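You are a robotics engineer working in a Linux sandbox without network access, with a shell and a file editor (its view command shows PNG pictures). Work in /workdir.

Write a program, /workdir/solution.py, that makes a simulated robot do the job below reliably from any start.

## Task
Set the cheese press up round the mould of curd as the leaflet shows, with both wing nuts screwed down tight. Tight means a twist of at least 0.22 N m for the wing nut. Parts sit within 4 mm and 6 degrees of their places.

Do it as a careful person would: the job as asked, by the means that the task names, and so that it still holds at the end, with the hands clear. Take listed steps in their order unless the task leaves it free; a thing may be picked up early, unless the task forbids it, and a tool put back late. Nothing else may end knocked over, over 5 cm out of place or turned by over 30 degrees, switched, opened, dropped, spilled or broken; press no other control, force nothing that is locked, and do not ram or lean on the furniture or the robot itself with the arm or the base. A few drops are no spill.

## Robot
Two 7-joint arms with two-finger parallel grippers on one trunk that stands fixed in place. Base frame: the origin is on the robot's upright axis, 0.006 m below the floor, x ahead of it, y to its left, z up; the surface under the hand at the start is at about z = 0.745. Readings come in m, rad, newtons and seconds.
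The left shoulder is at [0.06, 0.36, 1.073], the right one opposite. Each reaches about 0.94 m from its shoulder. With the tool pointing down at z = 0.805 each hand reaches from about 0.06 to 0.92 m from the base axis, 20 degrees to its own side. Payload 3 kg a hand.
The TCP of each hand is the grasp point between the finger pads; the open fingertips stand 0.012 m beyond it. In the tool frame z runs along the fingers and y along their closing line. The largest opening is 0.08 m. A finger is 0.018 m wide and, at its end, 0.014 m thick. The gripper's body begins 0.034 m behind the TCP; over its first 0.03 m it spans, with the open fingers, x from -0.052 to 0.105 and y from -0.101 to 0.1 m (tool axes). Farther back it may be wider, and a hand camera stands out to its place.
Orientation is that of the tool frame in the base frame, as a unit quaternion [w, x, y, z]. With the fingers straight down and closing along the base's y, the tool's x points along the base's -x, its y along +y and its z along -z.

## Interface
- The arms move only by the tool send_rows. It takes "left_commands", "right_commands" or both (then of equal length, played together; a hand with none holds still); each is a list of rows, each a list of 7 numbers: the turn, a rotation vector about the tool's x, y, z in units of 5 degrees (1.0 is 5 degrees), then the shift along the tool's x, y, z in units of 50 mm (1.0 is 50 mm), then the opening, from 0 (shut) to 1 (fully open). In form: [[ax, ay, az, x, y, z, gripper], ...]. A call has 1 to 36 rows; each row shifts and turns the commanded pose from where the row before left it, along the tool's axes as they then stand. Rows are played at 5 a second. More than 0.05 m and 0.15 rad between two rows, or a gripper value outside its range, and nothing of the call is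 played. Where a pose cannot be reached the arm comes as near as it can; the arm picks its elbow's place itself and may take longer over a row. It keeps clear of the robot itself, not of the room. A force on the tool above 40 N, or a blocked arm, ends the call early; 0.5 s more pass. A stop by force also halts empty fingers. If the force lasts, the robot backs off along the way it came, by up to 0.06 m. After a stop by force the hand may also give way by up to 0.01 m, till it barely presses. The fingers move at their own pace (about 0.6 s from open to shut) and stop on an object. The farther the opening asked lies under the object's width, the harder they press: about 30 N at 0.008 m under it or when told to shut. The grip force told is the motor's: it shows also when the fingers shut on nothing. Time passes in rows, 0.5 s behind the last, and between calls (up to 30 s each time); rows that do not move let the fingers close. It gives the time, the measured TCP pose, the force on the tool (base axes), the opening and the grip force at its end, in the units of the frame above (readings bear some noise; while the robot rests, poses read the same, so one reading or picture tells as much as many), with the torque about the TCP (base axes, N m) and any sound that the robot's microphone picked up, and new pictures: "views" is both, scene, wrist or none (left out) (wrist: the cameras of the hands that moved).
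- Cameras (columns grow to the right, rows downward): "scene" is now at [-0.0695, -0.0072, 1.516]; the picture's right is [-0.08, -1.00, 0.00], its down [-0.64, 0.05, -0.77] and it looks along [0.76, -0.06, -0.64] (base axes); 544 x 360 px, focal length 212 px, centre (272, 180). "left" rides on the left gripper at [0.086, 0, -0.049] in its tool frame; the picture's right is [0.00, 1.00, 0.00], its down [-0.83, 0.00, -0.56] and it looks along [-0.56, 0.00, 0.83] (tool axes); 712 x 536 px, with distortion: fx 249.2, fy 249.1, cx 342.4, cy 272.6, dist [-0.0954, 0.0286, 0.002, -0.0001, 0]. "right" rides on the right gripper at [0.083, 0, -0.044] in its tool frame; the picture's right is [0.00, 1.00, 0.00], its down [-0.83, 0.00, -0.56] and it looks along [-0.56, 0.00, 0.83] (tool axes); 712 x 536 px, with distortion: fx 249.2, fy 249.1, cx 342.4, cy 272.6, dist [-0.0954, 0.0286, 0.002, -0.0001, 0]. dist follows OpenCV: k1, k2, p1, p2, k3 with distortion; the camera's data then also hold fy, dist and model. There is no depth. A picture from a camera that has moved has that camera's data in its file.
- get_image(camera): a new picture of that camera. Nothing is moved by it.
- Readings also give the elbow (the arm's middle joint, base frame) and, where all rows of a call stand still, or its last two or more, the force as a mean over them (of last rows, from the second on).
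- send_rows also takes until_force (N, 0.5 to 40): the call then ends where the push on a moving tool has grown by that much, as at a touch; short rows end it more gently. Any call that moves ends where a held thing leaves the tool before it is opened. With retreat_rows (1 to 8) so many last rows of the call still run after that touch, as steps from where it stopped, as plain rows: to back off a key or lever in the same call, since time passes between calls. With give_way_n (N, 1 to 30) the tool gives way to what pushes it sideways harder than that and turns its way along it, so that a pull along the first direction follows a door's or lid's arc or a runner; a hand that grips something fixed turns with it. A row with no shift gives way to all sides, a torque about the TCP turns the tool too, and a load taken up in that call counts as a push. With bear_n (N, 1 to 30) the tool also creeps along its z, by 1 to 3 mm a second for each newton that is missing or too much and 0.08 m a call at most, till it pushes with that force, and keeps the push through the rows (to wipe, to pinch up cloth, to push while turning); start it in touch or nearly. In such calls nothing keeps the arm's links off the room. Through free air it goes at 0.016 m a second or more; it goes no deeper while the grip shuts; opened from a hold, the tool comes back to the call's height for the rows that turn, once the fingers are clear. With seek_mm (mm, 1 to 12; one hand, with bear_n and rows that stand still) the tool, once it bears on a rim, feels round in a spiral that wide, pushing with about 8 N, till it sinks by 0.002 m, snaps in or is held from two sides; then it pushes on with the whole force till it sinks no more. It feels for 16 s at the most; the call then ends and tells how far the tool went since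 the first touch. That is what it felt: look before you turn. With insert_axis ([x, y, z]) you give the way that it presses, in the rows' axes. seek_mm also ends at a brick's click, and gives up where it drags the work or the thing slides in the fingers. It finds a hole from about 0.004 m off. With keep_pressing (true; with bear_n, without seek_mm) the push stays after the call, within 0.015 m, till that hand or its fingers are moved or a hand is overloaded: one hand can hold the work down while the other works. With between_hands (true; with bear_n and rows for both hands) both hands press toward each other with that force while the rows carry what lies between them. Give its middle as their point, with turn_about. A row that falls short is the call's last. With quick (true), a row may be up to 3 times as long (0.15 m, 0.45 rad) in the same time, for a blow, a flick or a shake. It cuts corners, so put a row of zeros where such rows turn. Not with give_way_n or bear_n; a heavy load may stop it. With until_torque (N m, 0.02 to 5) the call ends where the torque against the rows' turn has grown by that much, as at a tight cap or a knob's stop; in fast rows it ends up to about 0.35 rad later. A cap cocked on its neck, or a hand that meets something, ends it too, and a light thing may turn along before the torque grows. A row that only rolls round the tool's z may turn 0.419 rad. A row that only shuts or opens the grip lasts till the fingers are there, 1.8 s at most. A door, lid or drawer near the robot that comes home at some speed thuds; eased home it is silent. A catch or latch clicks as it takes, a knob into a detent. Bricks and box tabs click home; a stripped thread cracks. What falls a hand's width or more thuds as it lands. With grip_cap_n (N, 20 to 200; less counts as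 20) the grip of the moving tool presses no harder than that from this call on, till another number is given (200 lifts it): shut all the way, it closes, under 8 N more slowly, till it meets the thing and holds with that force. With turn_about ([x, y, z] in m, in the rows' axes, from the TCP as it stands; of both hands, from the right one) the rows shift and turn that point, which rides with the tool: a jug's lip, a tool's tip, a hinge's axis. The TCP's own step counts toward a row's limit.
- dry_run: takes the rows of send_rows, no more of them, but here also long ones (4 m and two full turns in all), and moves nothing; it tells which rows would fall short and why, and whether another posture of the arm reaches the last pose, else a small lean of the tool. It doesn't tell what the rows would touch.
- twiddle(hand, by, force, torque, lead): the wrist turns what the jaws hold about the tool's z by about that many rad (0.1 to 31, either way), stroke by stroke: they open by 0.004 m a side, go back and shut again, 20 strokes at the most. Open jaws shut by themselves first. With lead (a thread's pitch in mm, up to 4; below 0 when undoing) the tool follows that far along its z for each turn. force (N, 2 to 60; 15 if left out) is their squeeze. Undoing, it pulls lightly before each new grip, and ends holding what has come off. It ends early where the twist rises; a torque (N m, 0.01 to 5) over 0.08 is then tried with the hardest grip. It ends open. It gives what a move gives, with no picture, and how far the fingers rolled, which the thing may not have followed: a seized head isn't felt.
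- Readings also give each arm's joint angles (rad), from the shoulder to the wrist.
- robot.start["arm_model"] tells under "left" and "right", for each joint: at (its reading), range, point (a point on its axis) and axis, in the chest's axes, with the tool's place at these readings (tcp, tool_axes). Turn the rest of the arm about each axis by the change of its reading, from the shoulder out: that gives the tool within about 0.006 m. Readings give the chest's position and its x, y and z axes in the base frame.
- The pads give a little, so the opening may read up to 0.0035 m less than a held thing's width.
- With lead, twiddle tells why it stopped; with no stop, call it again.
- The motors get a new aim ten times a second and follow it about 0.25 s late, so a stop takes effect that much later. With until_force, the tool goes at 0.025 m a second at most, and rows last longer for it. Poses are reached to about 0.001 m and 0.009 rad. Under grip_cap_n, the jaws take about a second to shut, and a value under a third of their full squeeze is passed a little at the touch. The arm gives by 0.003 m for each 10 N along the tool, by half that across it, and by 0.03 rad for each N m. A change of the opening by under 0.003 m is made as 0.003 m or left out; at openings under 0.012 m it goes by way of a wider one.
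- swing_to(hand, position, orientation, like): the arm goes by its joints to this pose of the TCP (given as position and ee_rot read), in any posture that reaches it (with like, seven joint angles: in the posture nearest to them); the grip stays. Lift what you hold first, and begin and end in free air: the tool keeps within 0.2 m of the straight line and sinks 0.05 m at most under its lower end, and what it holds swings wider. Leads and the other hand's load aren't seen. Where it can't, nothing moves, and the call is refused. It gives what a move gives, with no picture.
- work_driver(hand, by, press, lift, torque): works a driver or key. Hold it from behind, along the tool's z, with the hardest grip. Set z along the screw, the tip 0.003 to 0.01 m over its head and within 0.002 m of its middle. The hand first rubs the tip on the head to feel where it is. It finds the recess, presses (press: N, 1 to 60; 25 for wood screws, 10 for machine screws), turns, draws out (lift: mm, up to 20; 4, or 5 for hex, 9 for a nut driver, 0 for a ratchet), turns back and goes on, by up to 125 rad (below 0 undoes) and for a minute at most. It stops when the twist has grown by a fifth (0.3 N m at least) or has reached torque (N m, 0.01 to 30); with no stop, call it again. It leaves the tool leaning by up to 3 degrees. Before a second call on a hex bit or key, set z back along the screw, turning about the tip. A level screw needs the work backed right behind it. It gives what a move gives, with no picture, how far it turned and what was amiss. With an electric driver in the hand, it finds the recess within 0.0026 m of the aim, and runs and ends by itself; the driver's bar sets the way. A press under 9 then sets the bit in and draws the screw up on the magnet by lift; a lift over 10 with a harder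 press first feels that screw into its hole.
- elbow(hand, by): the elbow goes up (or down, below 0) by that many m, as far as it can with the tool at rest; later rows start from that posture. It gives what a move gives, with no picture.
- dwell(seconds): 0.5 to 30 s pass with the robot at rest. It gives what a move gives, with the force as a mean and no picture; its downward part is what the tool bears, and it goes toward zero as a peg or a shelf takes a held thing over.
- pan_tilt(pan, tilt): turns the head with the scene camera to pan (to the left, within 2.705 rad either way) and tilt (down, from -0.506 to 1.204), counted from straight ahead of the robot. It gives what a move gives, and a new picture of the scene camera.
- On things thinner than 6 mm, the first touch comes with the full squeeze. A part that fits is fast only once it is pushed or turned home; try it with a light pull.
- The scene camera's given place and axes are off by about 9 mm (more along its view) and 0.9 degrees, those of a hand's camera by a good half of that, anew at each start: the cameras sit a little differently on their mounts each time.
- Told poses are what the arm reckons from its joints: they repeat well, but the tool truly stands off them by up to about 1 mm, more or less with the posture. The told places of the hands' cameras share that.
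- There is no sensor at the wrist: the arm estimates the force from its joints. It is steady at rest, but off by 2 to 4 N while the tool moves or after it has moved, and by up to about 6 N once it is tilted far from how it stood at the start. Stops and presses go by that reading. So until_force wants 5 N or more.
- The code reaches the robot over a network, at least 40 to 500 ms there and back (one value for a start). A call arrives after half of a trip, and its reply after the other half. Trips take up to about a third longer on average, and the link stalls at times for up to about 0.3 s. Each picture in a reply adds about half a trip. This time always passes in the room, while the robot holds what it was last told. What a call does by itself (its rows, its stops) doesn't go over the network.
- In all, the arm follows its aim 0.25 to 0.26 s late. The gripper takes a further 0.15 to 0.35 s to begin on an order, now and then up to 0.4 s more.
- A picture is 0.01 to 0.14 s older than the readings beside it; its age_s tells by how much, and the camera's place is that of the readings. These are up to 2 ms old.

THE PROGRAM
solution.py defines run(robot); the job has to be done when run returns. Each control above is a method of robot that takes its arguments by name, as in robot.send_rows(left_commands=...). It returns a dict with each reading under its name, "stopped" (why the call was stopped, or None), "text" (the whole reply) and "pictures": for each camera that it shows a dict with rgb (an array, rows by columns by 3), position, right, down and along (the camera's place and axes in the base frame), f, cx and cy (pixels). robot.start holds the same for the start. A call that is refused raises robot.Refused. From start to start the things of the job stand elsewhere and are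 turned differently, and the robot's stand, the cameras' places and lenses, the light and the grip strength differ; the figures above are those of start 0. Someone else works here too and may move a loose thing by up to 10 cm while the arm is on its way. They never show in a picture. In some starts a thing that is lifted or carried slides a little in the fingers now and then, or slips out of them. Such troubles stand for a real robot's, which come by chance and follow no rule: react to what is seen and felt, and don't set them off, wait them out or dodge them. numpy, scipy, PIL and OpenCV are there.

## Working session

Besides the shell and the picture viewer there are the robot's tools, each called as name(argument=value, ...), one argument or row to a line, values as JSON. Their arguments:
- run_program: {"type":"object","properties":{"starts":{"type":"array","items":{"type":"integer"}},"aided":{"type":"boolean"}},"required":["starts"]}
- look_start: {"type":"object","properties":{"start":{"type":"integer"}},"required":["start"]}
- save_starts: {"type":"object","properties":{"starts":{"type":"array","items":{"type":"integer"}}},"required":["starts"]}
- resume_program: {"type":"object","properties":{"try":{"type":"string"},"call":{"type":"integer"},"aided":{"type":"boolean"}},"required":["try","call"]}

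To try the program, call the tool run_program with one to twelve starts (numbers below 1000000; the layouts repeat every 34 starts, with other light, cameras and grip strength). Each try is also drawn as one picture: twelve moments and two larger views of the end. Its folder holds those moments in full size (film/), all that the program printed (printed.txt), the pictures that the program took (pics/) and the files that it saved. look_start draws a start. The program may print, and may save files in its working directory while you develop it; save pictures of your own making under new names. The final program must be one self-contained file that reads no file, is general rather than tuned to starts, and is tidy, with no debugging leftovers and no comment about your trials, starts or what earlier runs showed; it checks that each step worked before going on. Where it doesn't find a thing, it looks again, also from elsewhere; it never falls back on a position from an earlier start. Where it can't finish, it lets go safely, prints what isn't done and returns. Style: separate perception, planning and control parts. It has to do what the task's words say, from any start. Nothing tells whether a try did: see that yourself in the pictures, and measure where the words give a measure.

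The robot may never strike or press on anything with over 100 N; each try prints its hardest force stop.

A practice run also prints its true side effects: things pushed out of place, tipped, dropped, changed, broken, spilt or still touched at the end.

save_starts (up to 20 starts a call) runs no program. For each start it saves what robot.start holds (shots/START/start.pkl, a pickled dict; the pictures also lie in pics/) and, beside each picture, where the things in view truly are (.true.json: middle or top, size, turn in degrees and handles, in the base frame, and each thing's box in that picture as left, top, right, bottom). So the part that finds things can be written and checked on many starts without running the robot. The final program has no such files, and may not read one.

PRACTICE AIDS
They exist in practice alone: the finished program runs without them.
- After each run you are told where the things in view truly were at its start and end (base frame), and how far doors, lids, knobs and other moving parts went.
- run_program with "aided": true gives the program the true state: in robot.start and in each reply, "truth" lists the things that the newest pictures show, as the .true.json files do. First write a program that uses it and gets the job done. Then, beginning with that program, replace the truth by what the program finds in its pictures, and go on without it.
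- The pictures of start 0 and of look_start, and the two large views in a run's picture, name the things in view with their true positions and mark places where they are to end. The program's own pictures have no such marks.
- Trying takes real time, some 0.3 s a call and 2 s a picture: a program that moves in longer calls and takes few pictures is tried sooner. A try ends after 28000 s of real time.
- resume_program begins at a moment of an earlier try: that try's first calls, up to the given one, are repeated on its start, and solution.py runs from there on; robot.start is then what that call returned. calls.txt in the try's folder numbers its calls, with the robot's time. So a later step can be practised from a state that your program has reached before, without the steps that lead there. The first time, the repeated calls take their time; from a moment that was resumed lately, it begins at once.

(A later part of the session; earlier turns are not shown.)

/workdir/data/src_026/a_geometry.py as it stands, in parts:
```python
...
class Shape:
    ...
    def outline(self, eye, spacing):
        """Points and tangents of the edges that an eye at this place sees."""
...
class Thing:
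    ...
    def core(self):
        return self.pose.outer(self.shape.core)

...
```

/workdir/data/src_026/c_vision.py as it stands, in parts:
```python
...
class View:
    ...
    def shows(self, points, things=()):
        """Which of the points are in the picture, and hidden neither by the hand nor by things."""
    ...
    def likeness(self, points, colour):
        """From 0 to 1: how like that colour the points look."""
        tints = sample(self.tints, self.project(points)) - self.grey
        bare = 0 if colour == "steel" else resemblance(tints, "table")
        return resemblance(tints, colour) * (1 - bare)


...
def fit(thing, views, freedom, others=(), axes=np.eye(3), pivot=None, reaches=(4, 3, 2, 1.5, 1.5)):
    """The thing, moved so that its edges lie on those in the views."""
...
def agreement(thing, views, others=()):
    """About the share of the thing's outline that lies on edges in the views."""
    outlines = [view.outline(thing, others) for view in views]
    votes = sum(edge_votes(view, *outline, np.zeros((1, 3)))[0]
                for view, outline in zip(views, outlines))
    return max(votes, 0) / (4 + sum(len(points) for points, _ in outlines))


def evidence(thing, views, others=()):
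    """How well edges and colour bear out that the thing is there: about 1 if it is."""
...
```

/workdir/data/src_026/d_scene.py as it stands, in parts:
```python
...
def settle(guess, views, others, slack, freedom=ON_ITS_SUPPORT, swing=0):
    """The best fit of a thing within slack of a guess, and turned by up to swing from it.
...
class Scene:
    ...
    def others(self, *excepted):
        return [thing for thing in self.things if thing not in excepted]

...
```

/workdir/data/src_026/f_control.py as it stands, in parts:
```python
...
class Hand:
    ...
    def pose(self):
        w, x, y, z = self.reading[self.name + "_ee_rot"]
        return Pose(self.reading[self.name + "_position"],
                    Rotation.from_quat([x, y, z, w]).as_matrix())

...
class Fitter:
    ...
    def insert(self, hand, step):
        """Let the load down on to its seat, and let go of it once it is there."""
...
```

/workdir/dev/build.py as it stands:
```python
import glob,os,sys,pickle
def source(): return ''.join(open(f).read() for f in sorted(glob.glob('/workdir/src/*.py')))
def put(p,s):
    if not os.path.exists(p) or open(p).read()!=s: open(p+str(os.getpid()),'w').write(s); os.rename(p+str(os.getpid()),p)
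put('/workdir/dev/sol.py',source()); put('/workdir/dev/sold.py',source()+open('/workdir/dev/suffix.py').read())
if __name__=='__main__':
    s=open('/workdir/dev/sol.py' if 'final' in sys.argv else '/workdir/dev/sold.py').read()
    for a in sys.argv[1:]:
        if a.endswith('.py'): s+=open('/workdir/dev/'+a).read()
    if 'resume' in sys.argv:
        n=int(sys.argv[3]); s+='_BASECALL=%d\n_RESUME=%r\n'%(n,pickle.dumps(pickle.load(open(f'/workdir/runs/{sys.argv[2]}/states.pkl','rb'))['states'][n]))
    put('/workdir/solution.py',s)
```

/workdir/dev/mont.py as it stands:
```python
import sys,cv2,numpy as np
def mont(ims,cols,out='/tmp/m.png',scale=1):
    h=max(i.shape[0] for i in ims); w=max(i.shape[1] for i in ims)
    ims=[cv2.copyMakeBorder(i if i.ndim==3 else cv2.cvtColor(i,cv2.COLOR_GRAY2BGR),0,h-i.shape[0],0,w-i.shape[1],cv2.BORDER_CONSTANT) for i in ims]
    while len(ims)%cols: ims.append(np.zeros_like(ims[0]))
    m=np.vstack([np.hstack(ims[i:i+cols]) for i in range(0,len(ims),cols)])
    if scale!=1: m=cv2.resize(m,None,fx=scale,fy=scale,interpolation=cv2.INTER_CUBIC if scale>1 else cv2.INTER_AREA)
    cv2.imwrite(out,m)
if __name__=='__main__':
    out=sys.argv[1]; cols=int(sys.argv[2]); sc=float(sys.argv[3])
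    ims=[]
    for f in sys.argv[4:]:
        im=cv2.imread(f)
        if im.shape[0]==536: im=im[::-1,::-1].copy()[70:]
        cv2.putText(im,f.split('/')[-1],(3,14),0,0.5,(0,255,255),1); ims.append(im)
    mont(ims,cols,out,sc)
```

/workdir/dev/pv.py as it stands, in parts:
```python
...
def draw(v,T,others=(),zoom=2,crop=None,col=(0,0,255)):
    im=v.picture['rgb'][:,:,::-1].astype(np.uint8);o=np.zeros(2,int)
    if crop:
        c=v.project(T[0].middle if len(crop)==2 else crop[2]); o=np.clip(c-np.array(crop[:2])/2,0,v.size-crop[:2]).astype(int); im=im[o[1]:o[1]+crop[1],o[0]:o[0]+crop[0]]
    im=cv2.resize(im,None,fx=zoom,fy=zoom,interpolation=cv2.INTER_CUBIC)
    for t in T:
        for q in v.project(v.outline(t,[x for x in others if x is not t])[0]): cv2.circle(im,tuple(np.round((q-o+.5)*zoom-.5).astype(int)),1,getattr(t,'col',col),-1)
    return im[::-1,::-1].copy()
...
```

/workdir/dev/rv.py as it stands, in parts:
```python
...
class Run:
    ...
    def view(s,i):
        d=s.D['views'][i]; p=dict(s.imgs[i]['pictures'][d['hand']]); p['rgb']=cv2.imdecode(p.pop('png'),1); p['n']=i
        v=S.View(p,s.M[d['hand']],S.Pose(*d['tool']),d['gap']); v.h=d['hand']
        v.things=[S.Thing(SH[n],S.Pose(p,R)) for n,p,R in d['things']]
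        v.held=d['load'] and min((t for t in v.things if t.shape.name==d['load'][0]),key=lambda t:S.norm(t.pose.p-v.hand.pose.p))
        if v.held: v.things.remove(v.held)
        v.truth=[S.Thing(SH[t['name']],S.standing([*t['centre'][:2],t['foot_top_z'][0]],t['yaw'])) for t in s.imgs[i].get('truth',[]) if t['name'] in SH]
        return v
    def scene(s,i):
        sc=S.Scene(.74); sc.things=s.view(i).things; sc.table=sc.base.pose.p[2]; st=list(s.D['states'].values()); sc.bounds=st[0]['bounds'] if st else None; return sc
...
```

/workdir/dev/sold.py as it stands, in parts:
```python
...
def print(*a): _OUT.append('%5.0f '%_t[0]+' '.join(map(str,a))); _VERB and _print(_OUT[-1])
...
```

run_program(
  starts=[21,23,32,33,0,1,2,6,7,8,9,12],
  aided=true,
)

```text
start 21: the program ran to its end; ended at 1924 s after 701 calls; force stops 0; side effects: none; picture: runs/026_start21/film.png
truly, at the start (base frame, m): cheese press base middle [0.661, -0.011, 0.857], turned -80.0 degrees; whey tray middle [0.62, 0.229, 0.747], turned -85.0 degrees; cheese mould middle [0.802, 0.238, 0.775], turned -73.0 degrees; follower disc middle [0.709, 0.406, 0.75], turned -86.0 degrees; pusher block middle [0.594, 0.387, 0.764], turned -124.0 degrees; pressure bar middle [0.832, -0.007, 0.743], turned -75.0 degrees; gauge pin middle [0.734, -0.391, 0.783], turned -91.0 degrees; press spring middle [0.737, -0.251, 0.762], turned -91.0 degrees; press spring middle [0.735, -0.321, 0.762], turned -91.0 degrees; top bar middle [0.844, -0.307, 0.742], turned -83.0 degrees; steel washer middle [0.667, -0.249, 0.754], turned -91.0 degrees; steel washer middle [0.666, -0.319, 0.754], turned -91.0 degrees; wing nut middle [0.602, -0.248, 0.753], turned -91.0 degrees;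 wing nut middle [0.601, -0.318, 0.753], turned -91.0 degrees; fittings board middle [0.671, -0.314, 0.751], turned -91.0 degrees
truly, at the end (base frame, m): cheese press base middle [0.669, -0.008, 0.857], turned -84.0 degrees; whey tray middle [0.669, -0.008, 0.777], turned -109.0 degrees; cheese mould middle [0.669, -0.008, 0.809], turned -67.0 degrees; follower disc middle [0.668, -0.008, 0.835], turned -95.0 degrees; pusher block middle [0.669, -0.009, 0.859], turned -118.0 degrees; pressure bar middle [0.669, -0.008, 0.898], turned -84.0 degrees; gauge pin middle [0.67, -0.007, 0.948], turned -55.0 degrees; press spring middle [0.68, -0.094, 0.926], turned -85.0 degrees; press spring middle [0.66, 0.079, 0.927], turned -55.0 degrees; top bar middle [0.67, -0.007, 0.954], turned -84.0 degrees; steel washer middle [0.68, -0.095, 0.963], turned -85.0 degrees; steel washer middle [0.66, 0.08, 0.964], turned -9.0 degrees; wing nut middle [0.679, -0.095, 0.976], turned 38.0 degrees; wing nut middle [0.66, 0.08, 0.977], turned -83.0 degrees; fittings board middle [0.671, -0.314, 0.751], turned -91.0 degrees

start 23: the program ran to its end; ended at 1733 s after 721 calls; force stops 0; side effects: none; picture: runs/026_start23/film.png
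truly, at the start (base frame, m): cheese press base middle [0.674, 0.003, 0.864], turned -86.0 degrees; whey tray middle [0.628, 0.218, 0.753], turned -91.0 degrees; cheese mould middle [0.842, 0.197, 0.781], turned -103.0 degrees; follower disc middle [0.847, 0.327, 0.757], turned -78.0 degrees; pusher block middle [0.756, 0.394, 0.771], turned -60.0 degrees; pressure bar middle [0.856, -0.023, 0.75], turned -87.0 degrees; gauge pin middle [0.729, -0.413, 0.79], turned -90.0 degrees; press spring middle [0.729, -0.273, 0.769], turned -90.0 degrees; press spring middle [0.729, -0.343, 0.769], turned -90.0 degrees; top bar middle [0.899, -0.276, 0.749], turned -78.0 degrees; steel washer middle [0.659, -0.273, 0.76], turned -90.0 degrees; steel washer middle [0.659, -0.343, 0.76], turned -90.0 degrees; wing nut middle [0.594, -0.273, 0.76], turned -90.0 degrees; wing nut middle [0.594, -0.343, 0.76], turned -90.0 degrees; fittings board middle [0.664, -0.338, 0.758], turned -90.0 degrees
truly, at the end (base frame, m): cheese press base middle [0.674, 0.003, 0.864], turned -86.0 degrees; whey tray middle [0.674, 0.003, 0.784], turned -118.0 degrees; cheese mould middle [0.673, 0.003, 0.815], turned -25.0 degrees; follower disc middle [0.674, 0.003, 0.841], turned -59.0 degrees; pusher block middle [0.673, 0.003, 0.865], turned -55.0 degrees; pressure bar middle [0.673, 0.002, 0.904], turned -86.0 degrees; gauge pin middle [0.673, 0.002, 0.954], turned -56.0 degrees; press spring middle [0.681, -0.085, 0.933], turned -71.0 degrees; press spring middle [0.667, 0.091, 0.932], turned -70.0 degrees; top bar middle [0.673, 0.002, 0.961], turned -86.0 degrees; steel washer middle [0.68, -0.085, 0.97], turned -86.0 degrees; steel washer middle [0.667, 0.09, 0.97], turned -11.0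 degrees; wing nut middle [0.68, -0.085, 0.983], turned -106.0 degrees; wing nut middle [0.667, 0.091, 0.982], turned 80.0 degrees; fittings board middle [0.664, -0.338, 0.758], turned -90.0 degrees

start 32: the program ran to its end; ended at 1622 s after 695 calls; force stops 0; side effects: none; picture: runs/026_start32/film.png
truly, at the start (base frame, m): cheese press base middle [0.711, 0.048, 0.867], turned -77.0 degrees; whey tray middle [0.643, 0.256, 0.756], turned -83.0 degrees; cheese mould middle [0.78, 0.309, 0.784], turned -74.0 degrees; follower disc middle [0.702, 0.467, 0.76], turned -65.0 degrees; pusher block middle [0.544, 0.365, 0.774], turned -58.0 degrees; pressure bar middle [0.847, 0.11, 0.753], turned -88.0 degrees; gauge pin middle [0.755, -0.282, 0.793], turned -82.0 degrees; press spring middle [0.736, -0.143, 0.772], turned -82.0 degrees; press spring middle [0.745, -0.212, 0.772], turned -82.0 degrees; top bar middle [0.837, -0.261, 0.752], turned -83.0 degrees; steel washer middle [0.667, -0.152, 0.764], turned -82.0 degrees; steel washer middle [0.676, -0.222, 0.764], turned -82.0 degrees; wing nut middle [0.602, -0.161, 0.763], turned -82.0 degrees; wing nut middle [0.612, -0.23, 0.763], turned -82.0 degrees; fittings board middle [0.68, -0.216, 0.761], turned -82.0 degrees
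truly, at the end (base frame, m): cheese press base middle [0.709, 0.048, 0.867], turned -77.0 degrees; whey tray middle [0.708, 0.048, 0.787], turned -113.0 degrees; cheese mould middle [0.707, 0.048, 0.819], turned -80.0 degrees; follower disc middle [0.708, 0.048, 0.844], turned -83.0 degrees; pusher block middle [0.708, 0.048, 0.868], turned -45.0 degrees; pressure bar middle [0.709, 0.048, 0.907], turned -77.0 degrees; gauge pin middle [0.709, 0.049, 0.957], turned -140.0 degrees; press spring middle [0.729, -0.037, 0.936], turned -84.0 degrees; press spring middle [0.689, 0.134, 0.936], turned 21.0 degrees; top bar middle [0.709, 0.048, 0.964], turned -77.0 degrees; steel washer middle [0.73, -0.037, 0.974], turned -84.0 degrees; steel washer middle [0.69, 0.134, 0.974], turned -23.0 degrees; wing nut middle [0.729, -0.038, 0.986], turned -149.0 degrees; wing nut middle [0.69, 0.134, 0.986], turned 166.0 degrees; fittings board middle [0.68, -0.216, 0.761], turned -82.0 degrees

start 33: the program ran to its end; ended at 1549 s after 656 calls; force stops 0; side effects: none; picture: runs/026_start33/film.png
truly, at the start (base frame, m): cheese press base middle [0.699, 0.05, 0.859], turned -92.0 degrees; whey tray middle [0.652, 0.256, 0.748], turned -86.0 degrees; cheese mould middle [0.842, 0.257, 0.776], turned -59.0 degrees; follower disc middle [0.739, 0.423, 0.752], turned -108.0 degrees; pusher block middle [0.651, 0.411, 0.766], turned -94.0 degrees; pressure bar middle [0.831, 0.042, 0.745], turned -87.0 degrees; gauge pin middle [0.77, -0.316, 0.785], turned -90.0 degrees; press spring middle [0.77, -0.176, 0.764], turned -90.0 degrees; press spring middle [0.77, -0.246, 0.764], turned -90.0 degrees; top bar middle [0.872, -0.253, 0.744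], turned -100.0 degrees; steel washer middle [0.7, -0.176, 0.756], turned -90.0 degrees; steel washer middle [0.7, -0.246, 0.756], turned -90.0 degrees; wing nut middle [0.635, -0.176, 0.755], turned -90.0 degrees; wing nut middle [0.635, -0.246, 0.755], turned -90.0 degrees; fittings board middle [0.705, -0.241, 0.753], turned -90.0 degrees
truly, at the end (base frame, m): cheese press base middle [0.698, 0.049, 0.859], turned -93.0 degrees; whey tray middle [0.698, 0.048, 0.779], turned -119.0 degrees; cheese mould middle [0.699, 0.048, 0.811], turned 179.0 degrees; follower disc middle [0.699, 0.048, 0.837], turned -141.0 degrees; pusher block middle [0.699, 0.048, 0.86], turned -83.0 degrees; pressure bar middle [0.698, 0.05, 0.899], turned -93.0 degrees; gauge pin middle [0.699, 0.049, 0.949], turned -63.0 degrees; press spring middle [0.694, -0.039, 0.928], turned -78.0 degrees; press spring middle [0.703, 0.138, 0.928], turned 43.0 degrees; top bar middle [0.698, 0.05, 0.956], turned -93.0 degrees; steel washer middle [0.695, -0.039, 0.966], turned -76.0 degrees; steel washer middle [0.702, 0.138, 0.966], turned 13.0 degrees; wing nut middle [0.694, -0.039, 0.978], turned 155.0 degrees; wing nut middle [0.702, 0.137, 0.978], turned -157.0 degrees; fittings board middle [0.705, -0.241, 0.753], turned -90.0 degrees

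start 0: the program ran to its end; ended at 1536 s after 577 calls; force stops 0; side effects: none; picture: runs/026_start0/film.png
truly, at the start (base frame, m): cheese press base middle [0.721, -0.097, 0.868], turned -105.0 degrees; whey tray middle [0.658, 0.146, 0.758], turned -108.0 degrees; cheese mould middle [0.833, 0.143, 0.786], turned -64.0 degrees; follower disc middle [0.778, 0.309, 0.761], turned -109.0 degrees; pusher block middle [0.666, 0.287, 0.775], turned -117.0 degrees; pressure bar middle [0.851, -0.09, 0.754], turned -95.0 degrees; gauge pin middle [0.745, -0.446, 0.794], turned -95.0 degrees; press spring middle [0.756, -0.306, 0.773], turned -95.0 degrees; press spring middle [0.751, -0.376, 0.773], turned -95.0 degrees; top bar middle [0.848, -0.396, 0.753], turned -95.0 degrees; steel washer middle [0.687, -0.3, 0.765], turned -95.0 degrees; steel washer middle [0.681, -0.37, 0.765], turned -95.0 degrees; wing nut middle [0.622, -0.295, 0.764], turned -95.0 degrees; wing nut middle [0.616, -0.365, 0.764], turned -95.0 degrees; fittings board middle [0.686, -0.366, 0.762], turned -95.0 degrees
truly, at the end (base frame, m): cheese press base middle [0.72, -0.097, 0.868], turned -106.0 degrees; whey tray middle [0.72, -0.097, 0.788], turned -124.0 degrees; cheese mould middle [0.719, -0.098, 0.82], turned -98.0 degrees; follower disc middle [0.72, -0.097, 0.846], turned -21.0 degrees; pusher block middle [0.72, -0.097, 0.87], turned -149.0 degrees; pressure bar middle [0.72, -0.097, 0.909], turned 73.0 degrees; gauge pin middle [0.721, -0.096, 0.959], turned -67.0 degrees; press spring middle [0.695, -0.181, 0.937], turned -172.0 degrees; press spring middle [0.745, -0.012, 0.938], turned -62.0 degrees; top bar middle [0.72, -0.097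, 0.965], turned -107.0 degrees; steel washer middle [0.695, -0.181, 0.974], turned -78.0 degrees; steel washer middle [0.745, -0.012, 0.975], turned -19.0 degrees; wing nut middle [0.695, -0.181, 0.987], turned 0.0 degrees; wing nut middle [0.745, -0.012, 0.988], turned -98.0 degrees; fittings board middle [0.686, -0.366, 0.762], turned -95.0 degrees

start 1: the program ran to its end; ended at 1319 s after 570 calls; force stops 0; side effects: none; picture: runs/026_start1/film.png
truly, at the start (base frame, m): cheese press base middle [0.669, 0.023, 0.871], turned -76.0 degrees; whey tray middle [0.631, 0.247, 0.76], turned -102.0 degrees; cheese mould middle [0.808, 0.27, 0.788], turned -90.0 degrees; follower disc middle [0.683, 0.437, 0.764], turned -89.0 degrees; pusher block middle [0.577, 0.417, 0.778], turned -91.0 degrees; pressure bar middle [0.828, 0.055, 0.757], turned -71.0 degrees; gauge pin middle [0.763, -0.327, 0.797], turned -78.0 degrees; press spring middle [0.734, -0.191, 0.776], turned -78.0 degrees; press spring middle [0.749, -0.259, 0.776], turned -78.0 degrees; top bar middle [0.907, -0.233, 0.756], turned -97.0 degrees; steel washer middle [0.666, -0.205, 0.768], turned -78.0 degrees; steel washer middle [0.68, -0.274, 0.768], turned -78.0 degrees; wing nut middle [0.602, -0.219, 0.767], turned -78.0 degrees; wing nut middle [0.617, -0.287, 0.767], turned -78.0 degrees; fittings board middle [0.684, -0.268, 0.765], turned -78.0 degrees
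truly, at the end (base frame, m): cheese press base middle [0.669, 0.022, 0.871], turned -76.0 degrees; whey tray middle [0.669, 0.022, 0.791], turned -118.0 degrees; cheese mould middle [0.668, 0.023, 0.823], turned -74.0 degrees; follower disc middle [0.668, 0.024, 0.848], turned -105.0 degrees; pusher block middle [0.668, 0.024, 0.872], turned -77.0 degrees; pressure bar middle [0.669, 0.023, 0.911], turned -76.0 degrees; gauge pin middle [0.668, 0.023, 0.961], turned -49.0 degrees; press spring middle [0.691, -0.061, 0.94], turned -60.0 degrees; press spring middle [0.648, 0.108, 0.94], turned -48.0 degrees; top bar middle [0.668, 0.023, 0.968], turned -76.0 degrees; steel washer middle [0.69, -0.063, 0.978], turned -78.0 degrees; steel washer middle [0.647, 0.108, 0.977], turned -3.0 degrees; wing nut middle [0.69, -0.063, 0.99], turned -128.0 degrees; wing nut middle [0.647, 0.108, 0.99], turned 161.0 degrees; fittings board middle [0.684, -0.268, 0.765], turned -78.0 degrees

start 2: the program ran to its end; ended at 1353 s after 548 calls; force stops 0; side effects: none; picture: runs/026_start2/film.png
truly, at the start (base frame, m): cheese press base middle [0.673, -0.006, 0.864], turned -88.0 degrees; whey tray middle [0.701, 0.244, 0.753], turned -75.0 degrees; cheese mould middle [0.863, 0.201, 0.781], turned -77.0 degrees; follower disc middle [0.786, 0.396, 0.757], turned -117.0 degrees; pusher block middle [0.565, 0.34, 0.771], turned -55.0 degrees; pressure bar middle [0.829, -0.02, 0.75], turned -88.0 degrees; gauge pin middle [0.779, -0.337, 0.79], turned -85.0 degrees; press spring middle [0.766, -0.198, 0.769], turned -85.0 degrees; press spring middle [0.773, -0.268, 0.769], turned -85.0 degrees; top bar middle [0.878, -0.269, 0.749],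 turned -79.0 degrees; steel washer middle [0.697, -0.204, 0.76], turned -85.0 degrees; steel washer middle [0.703, -0.274, 0.76], turned -85.0 degrees; wing nut middle [0.632, -0.21, 0.76], turned -85.0 degrees; wing nut middle [0.638, -0.28, 0.76], turned -85.0 degrees; fittings board middle [0.708, -0.268, 0.758], turned -85.0 degrees
truly, at the end (base frame, m): cheese press base middle [0.672, -0.006, 0.864], turned -88.0 degrees; whey tray middle [0.672, -0.006, 0.784], turned -118.0 degrees; cheese mould middle [0.673, -0.006, 0.815], turned -29.0 degrees; follower disc middle [0.672, -0.007, 0.841], turned -130.0 degrees; pusher block middle [0.672, -0.007, 0.865], turned -53.0 degrees; pressure bar middle [0.673, -0.005, 0.904], turned -88.0 degrees; gauge pin middle [0.674, -0.007, 0.954], turned -51.0 degrees; press spring middle [0.675, -0.094, 0.933], turned -143.0 degrees; press spring middle [0.67, 0.083, 0.933], turned -65.0 degrees; top bar middle [0.673, -0.007, 0.961], turned -88.0 degrees; steel washer middle [0.676, -0.094, 0.97], turned -82.0 degrees; steel washer middle [0.669, 0.082, 0.97], turned -9.0 degrees; wing nut middle [0.676, -0.094, 0.982], turned 109.0 degrees; wing nut middle [0.669, 0.082, 0.983], turned -96.0 degrees; fittings board middle [0.708, -0.268, 0.758], turned -85.0 degrees

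start 6: the program ran to its end; ended at 1488 s after 563 calls; force stops 0; side effects: none; picture: runs/026_start6/film.png
truly, at the start (base frame, m): cheese press base middle [0.648, 0.007, 0.867], turned -106.0 degrees; whey tray middle [0.647, 0.24, 0.756], turned -107.0 degrees; cheese mould middle [0.859, 0.201, 0.784], turned -80.0 degrees; follower disc middle [0.833, 0.324, 0.76], turned -112.0 degrees; pusher block middle [0.713, 0.367, 0.774], turned -92.0 degrees; pressure bar middle [0.796, 0.006, 0.753], turned -91.0 degrees; gauge pin middle [0.755, -0.324, 0.793], turned -81.0 degrees; press spring middle [0.733, -0.185, 0.772], turned -81.0 degrees; press spring middle [0.744, -0.254, 0.772], turned -81.0 degrees; top bar middle [0.836, -0.266, 0.752], turned -90.0 degrees; steel washer middle [0.664, -0.196, 0.764], turned -81.0 degrees; steel washer middle [0.675, -0.265, 0.764], turned -81.0 degrees; wing nut middle [0.6, -0.206, 0.763], turned -81.0 degrees; wing nut middle [0.611, -0.275, 0.763], turned -81.0 degrees; fittings board middle [0.679, -0.259, 0.761], turned -81.0 degrees
truly, at the end (base frame, m): cheese press base middle [0.648, 0.006, 0.867], turned -106.0 degrees; whey tray middle [0.648, 0.006, 0.787], turned -153.0 degrees; cheese mould middle [0.648, 0.007, 0.819], turned -37.0 degrees; follower disc middle [0.647, 0.007, 0.845], turned -144.0 degrees; pusher block middle [0.647, 0.006, 0.869], turned -108.0 degrees; pressure bar middle [0.648, 0.007, 0.907], turned -106.0 degrees; gauge pin middle [0.649, 0.005, 0.957], turned -52.0 degrees; press spring middle [0.625, -0.079, 0.936], turned 29.0 degrees; press spring middle [0.673, 0.09, 0.937], turned -45.0 degrees; top bar middle [0.649, 0.006,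 0.964], turned -106.0 degrees; steel washer middle [0.625, -0.079, 0.973], turned 60.0 degrees; steel washer middle [0.673, 0.09, 0.974], turned -15.0 degrees; wing nut middle [0.624, -0.079, 0.986], turned 14.0 degrees; wing nut middle [0.673, 0.09, 0.987], turned -106.0 degrees; fittings board middle [0.679, -0.259, 0.761], turned -81.0 degrees

start 7: the program ran to its end; ended at 1709 s after 682 calls; force stops 0; side effects: none; picture: runs/026_start7/film.png
truly, at the start (base frame, m): cheese press base middle [0.672, -0.058, 0.862], turned -107.0 degrees; whey tray middle [0.682, 0.167, 0.752], turned -94.0 degrees; cheese mould middle [0.857, 0.128, 0.78], turned -101.0 degrees; follower disc middle [0.747, 0.326, 0.755], turned -118.0 degrees; pusher block middle [0.613, 0.315, 0.769], turned -108.0 degrees; pressure bar middle [0.877, -0.092, 0.748], turned -91.0 degrees; gauge pin middle [0.665, -0.486, 0.788], turned -115.0 degrees; press spring middle [0.725, -0.36, 0.767], turned -115.0 degrees; press spring middle [0.695, -0.423, 0.767], turned -115.0 degrees; top bar middle [0.858, -0.343, 0.747], turned -112.0 degrees; steel washer middle [0.662, -0.33, 0.759], turned -115.0 degrees; steel washer middle [0.632, -0.393, 0.759], turned -115.0 degrees; wing nut middle [0.603, -0.302, 0.758], turned -115.0 degrees; wing nut middle [0.573, -0.365, 0.758], turned -115.0 degrees; fittings board middle [0.638, -0.391, 0.756], turned -115.0 degrees
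truly, at the end (base frame, m): cheese press base middle [0.672, -0.059, 0.862], turned -107.0 degrees; whey tray middle [0.671, -0.059, 0.782], turned -110.0 degrees; cheese mould middle [0.671, -0.058, 0.814], turned -60.0 degrees; follower disc middle [0.67, -0.058, 0.84], turned -150.0 degrees; pusher block middle [0.67, -0.058, 0.864], turned -126.0 degrees; pressure bar middle [0.673, -0.059, 0.903], turned -107.0 degrees; gauge pin middle [0.671, -0.06, 0.953], turned -72.0 degrees; press spring middle [0.647, -0.143, 0.931], turned -89.0 degrees; press spring middle [0.699, 0.025, 0.932], turned -74.0 degrees; top bar middle [0.672, -0.06, 0.96], turned -108.0 degrees; steel washer middle [0.647, -0.144, 0.969], turned -103.0 degrees; steel washer middle [0.699, 0.024, 0.969], turned -107.0 degrees; wing nut middle [0.646, -0.143, 0.981], turned 79.0 degrees; wing nut middle [0.698, 0.025, 0.982], turned -107.0 degrees; fittings board middle [0.639, -0.391, 0.756], turned -115.0 degrees

start 8: the program ran to its end; ended at 1432 s after 615 calls; force stops 0; side effects: none; picture: runs/026_start8/film.png
truly, at the start (base frame, m): cheese press base middle [0.7, -0.066, 0.856], turned -102.0 degrees; whey tray middle [0.68, 0.176, 0.745], turned -97.0 degrees; cheese mould middle [0.824, 0.149, 0.773], turned -88.0 degrees; follower disc middle [0.824, 0.358, 0.749], turned -129.0 degrees; pusher block middle [0.62, 0.297, 0.763], turned -98.0 degrees; pressure bar middle [0.84, -0.044, 0.742], turned -92.0 degrees; gauge pin middle [0.733, -0.415, 0.782], turned -97.0 degrees; press spring middle [0.749, -0.276, 0.761], turned -97.0 degrees; press spring middle [0.741, -0.345, 0.761], turned -97.0 degrees; top bar middle [0.914, -0.329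, 0.741], turned -83.0 degrees; steel washer middle [0.68, -0.268, 0.752], turned -97.0 degrees; steel washer middle [0.672, -0.337, 0.752], turned -97.0 degrees; wing nut middle [0.615, -0.26, 0.752], turned -97.0 degrees; wing nut middle [0.607, -0.33, 0.752], turned -97.0 degrees; fittings board middle [0.677, -0.333, 0.75], turned -97.0 degrees
truly, at the end (base frame, m): cheese press base middle [0.697, -0.066, 0.856], turned -103.0 degrees; whey tray middle [0.697, -0.065, 0.775], turned -123.0 degrees; cheese mould middle [0.698, -0.065, 0.807], turned -117.0 degrees; follower disc middle [0.698, -0.065, 0.833], turned -157.0 degrees; pusher block middle [0.698, -0.064, 0.857], turned -112.0 degrees; pressure bar middle [0.697, -0.066, 0.896], turned -104.0 degrees; gauge pin middle [0.697, -0.065, 0.946], turned -65.0 degrees; press spring middle [0.677, -0.15, 0.925], turned -155.0 degrees; press spring middle [0.718, 0.021, 0.925], turned -56.0 degrees; top bar middle [0.698, -0.065, 0.953], turned -103.0 degrees; steel washer middle [0.677, -0.152, 0.962], turned -95.0 degrees; steel washer middle [0.718, 0.02, 0.962], turned -19.0 degrees; wing nut middle [0.677, -0.152, 0.975], turned 164.0 degrees; wing nut middle [0.717, 0.02, 0.975], turned 136.0 degrees; fittings board middle [0.677, -0.333, 0.75], turned -97.0 degrees

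start 9: the program ran to its end; ended at 1531 s after 618 calls; force stops 0; side effects: none; picture: runs/026_start9/film.png
truly, at the start (base frame, m): cheese press base middle [0.693, 0.01, 0.853], turned -82.0 degrees; whey tray middle [0.577, 0.273, 0.742], turned -90.0 degrees; cheese mould middle [0.746, 0.264, 0.77], turned -70.0 degrees; follower disc middle [0.762, 0.441, 0.746], turned -72.0 degrees; pusher block middle [0.598, 0.423, 0.76], turned -74.0 degrees; pressure bar middle [0.83, 0.04, 0.739], turned -84.0 degrees; gauge pin middle [0.764, -0.317, 0.779], turned -75.0 degrees; press spring middle [0.728, -0.182, 0.758], turned -75.0 degrees; press spring middle [0.746, -0.25, 0.758], turned -75.0 degrees; top bar middle [0.865, -0.23, 0.738], turned -80.0 degrees; steel washer middle [0.66, -0.2, 0.75], turned -75.0 degrees; steel washer middle [0.679, -0.268, 0.75], turned -75.0 degrees; wing nut middle [0.598, -0.217, 0.749], turned -75.0 degrees; wing nut middle [0.616, -0.285, 0.749], turned -75.0 degrees; fittings board middle [0.682, -0.262, 0.747], turned -75.0 degrees
truly, at the end (base frame, m): cheese press base middle [0.694, 0.009, 0.853], turned -81.0 degrees; whey tray middle [0.693, 0.009, 0.773], turned -97.0 degrees; cheese mould middle [0.693, 0.009, 0.805], turned -79.0 degrees; follower disc middle [0.692, 0.01, 0.83], turned -81.0 degrees; pusher block middle [0.692, 0.01, 0.854], turned -67.0 degrees; pressure bar middle [0.694, 0.009, 0.893], turned -81.0 degrees; gauge pin middle [0.695, 0.009, 0.943], turned -51.0 degrees; press spring middle [0.709, -0.078, 0.922], turned -96.0 degrees; press spring middle [0.681, 0.096, 0.922], turned -65.0 degrees; top bar middle [0.695, 0.009, 0.95], turned -81.0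 degrees; steel washer middle [0.708, -0.078, 0.959], turned -66.0 degrees; steel washer middle [0.68, 0.096, 0.96], turned -6.0 degrees; wing nut middle [0.708, -0.078, 0.971], turned 9.0 degrees; wing nut middle [0.681, 0.096, 0.972], turned -102.0 degrees; fittings board middle [0.682, -0.262, 0.747], turned -75.0 degrees

start 12: the program ran to its end; ended at 1716 s after 621 calls; force stops 0; side effects: none; picture: runs/026_start12/film.png
truly, at the start (base frame, m): cheese press base middle [0.718, 0.004, 0.869], turned -89.0 degrees; whey tray middle [0.625, 0.232, 0.758], turned -95.0 degrees; cheese mould middle [0.801, 0.23, 0.786], turned -103.0 degrees; follower disc middle [0.757, 0.41, 0.762], turned -89.0 degrees; pusher block middle [0.582, 0.364, 0.776], turned -91.0 degrees; pressure bar middle [0.842, -0.006, 0.755], turned -92.0 degrees; gauge pin middle [0.761, -0.337, 0.795], turned -71.0 degrees; press spring middle [0.716, -0.205, 0.774], turned -71.0 degrees; press spring middle [0.738, -0.271, 0.774], turned -71.0 degrees; top bar middle [0.862, -0.28, 0.754], turned -77.0 degrees; steel washer middle [0.65, -0.227, 0.765], turned -71.0 degrees; steel washer middle [0.672, -0.294, 0.765], turned -71.0 degrees; wing nut middle [0.588, -0.248, 0.765], turned -71.0 degrees; wing nut middle [0.61, -0.315, 0.765], turned -71.0 degrees; fittings board middle [0.675, -0.287, 0.763], turned -71.0 degrees
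truly, at the end (base frame, m): cheese press base middle [0.718, 0.004, 0.869], turned -89.0 degrees; whey tray middle [0.718, 0.005, 0.788], turned -109.0 degrees; cheese mould middle [0.717, 0.004, 0.82], turned -102.0 degrees; follower disc middle [0.718, 0.005, 0.846], turned -103.0 degrees; pusher block middle [0.718, 0.006, 0.87], turned -91.0 degrees; pressure bar middle [0.719, 0.005, 0.909], turned 91.0 degrees; gauge pin middle [0.719, 0.004, 0.959], turned -44.0 degrees; press spring middle [0.72, -0.084, 0.937], turned -73.0 degrees; press spring middle [0.717, 0.092, 0.938], turned 33.0 degrees; top bar middle [0.719, 0.004, 0.966], turned -90.0 degrees; steel washer middle [0.719, -0.084, 0.975], turned -56.0 degrees; steel washer middle [0.718, 0.092, 0.975], turned -13.0 degrees; wing nut middle [0.719, -0.084, 0.987], turned 86.0 degrees; wing nut middle [0.717, 0.092, 0.988], turned -94.0 degrees; fittings board middle [0.675, -0.287, 0.763], turned -71.0 degrees
```

```bash
cd /workdir/dev; ./sb 026 | cut -c1-220; cat sb tl
```

```text
## 026_start0: 1529 DONE 
## 026_start1: 1312 DONE 
## 026_start2: 1347 DONE 
## 026_start6: 1481 DONE 
## 026_start7: 481 press base notthere. 637 press base notthere. 1703 DONE 
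## 026_start8: 126 cheese mould notthere. 1426 DONE 
## 026_start9: 166 follower disc notthere. 1525 DONE 
## 026_start12: 101 whey tray notthere. 1708 DONE 
## 026_start21: 1317 wing nut notthere. 1485 wing nut notthere. 1918 DONE 
## 026_start23: 454 top bar notthere. 553 press base notthere. 692 press base notthere. 1726 DONE 
## 026_start32: 1432 gauge pin has left fingers. 1616 DONE 
## 026_start33: 216 pusher block has left fingers. 1543 DONE 
#!/bin/bash
# setbacks of a batch
for d in $(ls -d /workdir/runs/$1_start* | sort -V); do r=$(basename $d); echo "## $r: $(grep -a 'Looking again\|Giving up\|is set up\|Error' $d/log.txt | sed 's/^ *//; s/Looking again: //; s/the //g; s/is not where it was expected/notthere/; s/The press is set up.*/DONE/' | tr '\n' ' ')"; done
#!/bin/bash
# tightening in short
for r in "$@"; do echo "## $r"; W=400 ./lg $r | sed -n '/== tighten/,/== install/p' | sed 's/np.float64(\([0-9.]*\))/\1/g' | awk '
/screw_down/{printf "\n%s %s:",$1,$NF; next}
/measure wing/{match($0,/\[[0-9]+\]/); n=substr($0,RSTART+1,RLENGTH-2); match($0,/ev [0-9.]+/); printf " %s:%s",n,substr($0,RSTART+3,RLENGTH-3); next}
/  screw /{s=$0; gsub(/[^0-9. -]/,"",s); split(s,a," "); printf " | S%s at %s (%s/%s)",a[2],a[3],a[7],a[10]; next}
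/twiddle/{match($0,/rolled: [0-9.]+/); printf " r%.1f%s",substr($0,RSTART+8,RLENGTH-8)/6.283,($0~/stopped/?"!":""); next}
/squeeze/{printf " Q%s",$NF; next}
/Looking/{printf " {LOOK}"}' ; echo; done
```

```bash
cd /workdir/dev; for s in 21 23 32 33 0 1 2 6 7 8 9 12; do echo -n "$s: "; grep -h 'squeeze \|screw_down' ../runs/026_start$s/log.txt | awk '{ if ($2=="squeeze") printf "%s ", $3; else printf "| "}'; echo; done
```

```text
21: | | 0.71 | | | | 0.56 | 0.62 
23: | | 0.63 | 0.66 
32: | | -0.03 0.09 0.54 | 0.63 
33: | | 0.51 | 0.71 
0: | | 0.44 | 0.45 
1: | | 0.48 | 0.52 
2: | | 0.55 | 0.47 
6: | | 0.74 | 0.59 
7: | | 0.59 | 0.53 
8: | | 0.47 | 0.66 
9: | | 0.05 0.04 0.54 | 0.72 
12: | | 0.52 | 0.53 
```

```bash
cd /workdir/dev; W=170 ./lg 026_start7 430 800 | grep -v 'homed\|hold \[' | cut -c1-170; echo; W=170 ./lg 026_start23 440 800 | grep -v 'homed\|hold \[' | grep 'base\|Look\|==' | cut -c1-170; ./tl 026_start21;  W=170 ./lg 026_start21 1230 1560 | grep -v 'homed\|hold \[' | cut -c1-170
```

```text
  437   measure press base [64, 65] (-0.5 -0.5 0.0) 0.0° ev 0.93  T (0.5 -0.5 1.2) yaw -0.1
  443   entered True (0.2 -0.3 -9.3) lean 0.4
  449   lowered True (0.2 -1.0 -0.1)
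  452   measure press spring [67] (0.5 -0.4 0.0) 0.0° ev 1.25  T (0.3 0.0 1.1) 
  452 == install top bar 0 call 246
  452  take R (-0.025, 0) 0.01 0>0 lean 0 cost 1.1 twist 68
  459   measure top bar [68] (0.3 -0.3 0.0) -0.1° ev 0.90  T (0.7 -0.4 1.2) yaw -0.3
  461   measure top bar [69] (0.3 -0.0 0.0) -0.1° ev 0.98  T (1.0 -0.4 1.2) yaw -0.4
  468   shut 0.0357 28.0
  481 Looking again: the press base is not where it was expected.
  495   touch (0.1 0.4 2.6) [1.6, -1.7, -0.7]
  546   relocate press base [75, 84] True (-0.7 0.5 0.0) -0°  T (-0.2 -0.0 1.2) yaw -0.3 tilt 0
  568   relocate press base [75, 87] True (0.7 -0.4 0.0) 0°  T (0.6 -0.4 1.2) yaw -0.1 tilt 0
  568   relocate top bar [75, 87] True (-0.4 -0.4 0.0) 0°  T (-0.4 0.1 1.2) yaw 0.3 tilt 0
  596   relocate top bar [75, 90] True (0.2 0.2 -0.0) -0°  T (-0.2 0.3 1.2) yaw 0.1 tilt 0
  596 == install top bar 0 call 314
  596  take R (0, 0) 0.01 0>0 lean 0 cost 0.4 twist 73
  615   measure top bar [91] (0.6 -0.1 0.0) 0.1° ev 0.92  T (0.4 0.3 1.2) yaw 0.2
  617   measure top bar [92] (-0.3 -0.1 0.0) -0.1° ev 0.98  T (0.1 0.2 1.2) yaw 0.1
  624   shut 0.036 27.8
  637 Looking again: the press base is not where it was expected.
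  652   touch (-0.2 0.4 3.0) [2.2, -0.8, -1.9]
  702   relocate press base [98, 107] True (-0.4 0.1 0.0) -0°  T (0.2 -0.3 1.2) yaw -0.2 tilt 0
  725   relocate press base [98, 110] True (0.3 -0.1 0.0) 0°  T (0.5 -0.4 1.2) yaw -0.1 tilt 0
  725   relocate top bar [98, 110] True (-0.4 -0.3 0.0) 0°  T (-0.1 0.2 1.2) yaw 0.2 tilt 0
  754   relocate top bar [98, 113] True (-0.1 0.3 0.0) -0°  T (-0.2 0.5 1.2) yaw 0.1 tilt 0
  754 == install top bar 0 call 384
  754  take L (-0.025, 0) 0.01 0>0 lean 0 cost 1.0 twist -107
  763   measure top bar [114] (-0.2 0.3 0.0) -0.1° ev 0.98  T (-0.4 0.8 1.2) 
  765   measure top bar [115] (-0.3 -0.1 0.0) -0.1° ev 0.94  T (-0.6 0.7 1.2) yaw -0.1
  772   shut 0.0357 27.8
  786   measure press base [117, 118, 119, 120] (-0.5 0.8 0.0) -0.3° ev 0.66  T (0.0 0.5 1.2) yaw -0.4
  792   entered True (0.0 0.5 -8.7) lean 0.3
  795   lowered True (0.1 0.6 2.8)
  798   measure top bar [122] (-1.3 -0.1 0.0) -1.2° ev 0.58  T~ (-1.2 0.5 -5.0) yaw -108.0/5
  798 == install steel washer -0.088 call 414
  798  take R (0.0, 0.0) 0.003 0>0 lean 0 cost 0.5 twist 60

  454 Looking again: the top bar is not where it was expected.
  519 == install top bar 0 call 285
  553 Looking again: the press base is not where it was expected.
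  613   relocate press base [90, 99] True (0.8 -0.1 0.0) -0°  T (0.7 -0.4 -0.2) yaw -0.1 tilt 0
  634   relocate press base [90, 102] True (0.1 0.2 0.0) 0°  T (0.7 -0.2 -0.2) 
  659 == install top bar 0 call 351
  692 Looking again: the press base is not where it was expected.
  752   relocate press base [113, 122] True (0.3 0.1 -0.0) -0°  T (1.0 -0.1 -0.2) 
  774   relocate press base [113, 125] True (0.5 -0.4 0.0) -0°  T (1.5 -0.4 -0.2) yaw -0.1 tilt 0
  800 == install top bar 0 call 417
## 026_start21

572 False: 104:1.20 105:1.03 | S3.0 at 237.9 (238.5/238.5) r2.7 106:1.13 107:1.08 108:0.97 | S3.0 at 235.2 (238.5/235.5) r2.5 109:1.02 110:1.13 111:0.87 | S1.3 at 232.8 (238.5/233.5) r1.2 112:0.92
813 True: 113:1.15 114:1.04 | S3.0 at 238.0 (238.5/232.5) r2.8 115:1.13 116:1.12 117:1.07 | S3.0 at 235.5 (235.5/232.5) r2.5 118:1.18 119:1.15 120:1.10 | S3.0 at 232.8 (233.5/232.5) r2.3 121:1.10 122:1.13 123:0.98 | S3.0 at 230.7 (230.5/232.5) r0.8! 124:1.05 Q0.71 125:1.28
1178 True: 126:1.06 127:0.94 | S3.0 at 231.5 (230.5/232.5) r1.4! {LOOK}
1408 False: 142:1.08 143:0.90 | S0.2 at 230.8 (230.5/231.5) r0.1 {LOOK}
1579 False: 158:1.14 159:0.81 | S0.2 at 230.4 (230.5/231.5) r0.1 160:0.98
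1659 True: 161:1.11 162:0.89 | S3.0 at 229.8 (230.5/231.5) r0.6! 163:1.07 Q0.56 164:1.17
1770 True: 165:1.18 166:0.93 | S3.0 at 230.5 (230.5/231.5) r0.6! 167:1.06 Q0.62 168:1.21
 1314    # twiddle ['fingers rolled: 8.587', 'strokes: 11', 'stopped: the twist at the wrist rose to the torque asked for']
 1317 Looking again: the wing nut is not where it was expected.
 1366   relocate wing nut [129, 138] True (14.4 3.4 0.0) 48°  T (0.3 -0.3 -1.0) yaw -0.5 tilt 0
 1408   relocate wing nut [129, 141] True (-0.3 0.3 0.0) 0°  T (-0.0 0.0 -1.0) yaw -0.4 tilt 0
 1408 == tighten wing nut 0.088 call 548
 1408  screw_down (659.0 80.0 965.0) False
 1443   shut 0.0 24.6
 1450   touch (-0.0 -0.2 8.5) [0.4, 0.8, 2.1]
 1458   measure wing nut [142] (-0.1 0.1 0.0) 0.6° ev 1.08  T (-0.1 0.1 -1.0) yaw 0.1
 1460   measure wing nut [143] (0.0 0.4 0.0) -0.7° ev 0.90  T (-0.1 0.5 -1.0) yaw -0.6
 1466   shut 0.0161 34.1
 1466   screw 0.2 left at 230.8 [('top', np.float64(211.5), -84.0, 0), ('win', np.float64(230.5), 38.0, 0), ('win', np.float64(231.5), -83.0, 0)]
 1481    # twiddle ['fingers rolled: 0.89', 'strokes: 2']
 1484   measure press base [144] (7.3 3.8 0.0) -4.1° ev 0.70  T (-1.5 0.6 0.5) yaw -0.6
 1485 Looking again: the wing nut is not where it was expected.
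 1535   relocate wing nut [145, 154] True (-13.6 -4.1 0.0) 4°  T (-0.7 -0.1 -0.9) yaw -0.2 tilt 0
```

```bash
cd /workdir/dev && cat > /tmp/a.py <<'E'
import sys; sys.path.insert(0,'/workdir/dev')
from rv import *
out=[]
for r,ids in (('026_start7',range(71,75)),('026_start23',range(86,90))):
    R=Run(r); V=[R.view(i) for i in ids]
    for v in V: v.load=v.held
    sc=R.scene(ids[-1]); b=sc.base; oth=sc.others(b)
    seen=S.fit(S.settle(b,V,oth,.014),V,S.ON_ITS_SUPPORT,oth)
    print(r,1000*(seen.pose.p-b.pose.p),seen.pose.yaw-b.pose.yaw,S.evidence(seen,V,oth),S.evidence(b,V,oth),S.agreement(b,V,oth))
    for v in V: print(' ',len(v.outline(b,oth)[0]),S.agreement(b,[v],oth),v.shows(b.core,oth).sum(),v.likeness(b.core[v.shows(b.core,oth)],'wood').mean())
    out+=[draw(v,[b],oth,1) for v in V]
mont([cv2.resize(o,None,fx=.7,fy=.7,interpolation=cv2.INTER_AREA) for o in out],4)
E
python /tmp/a.py
```

```text
026_start7 [-0.02  0.17  0.  ] -0.040612861983859716 0.44206889445837666 0.4145362914921961 0.25965729268264126
  84 0.20945095921298576 11 0.7052279412747883
  53 0.33567685369240047 0 nan
  55 0.22589092024725616 0 nan
  0 0.0 0 nan
026_start23 [-3.12  0.1   0.  ] 1.9357686791382633 0.42595863568586106 0.29939948512841064 0.27029120185203737
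  44 0.45786420442195225 0 nan
  34 0.2616877536394328 0 nan
  38 0.01222208980219827 0 nan
  0 0.0 0 nan/tmp/a.py:10: RuntimeWarning: Mean of empty slice.
  for v in V: print(' ',len(v.outline(b,oth)[0]),S.agreement(b,[v],oth),v.shows(b.core,oth).sum(),v.likeness(b.core[v.shows(b.core,oth)],'wood').mean())
numpy/_core/_methods.py:144: RuntimeWarning: invalid value encountered in scalar divide
  ret = ret.dtype.type(ret / rcount)
```

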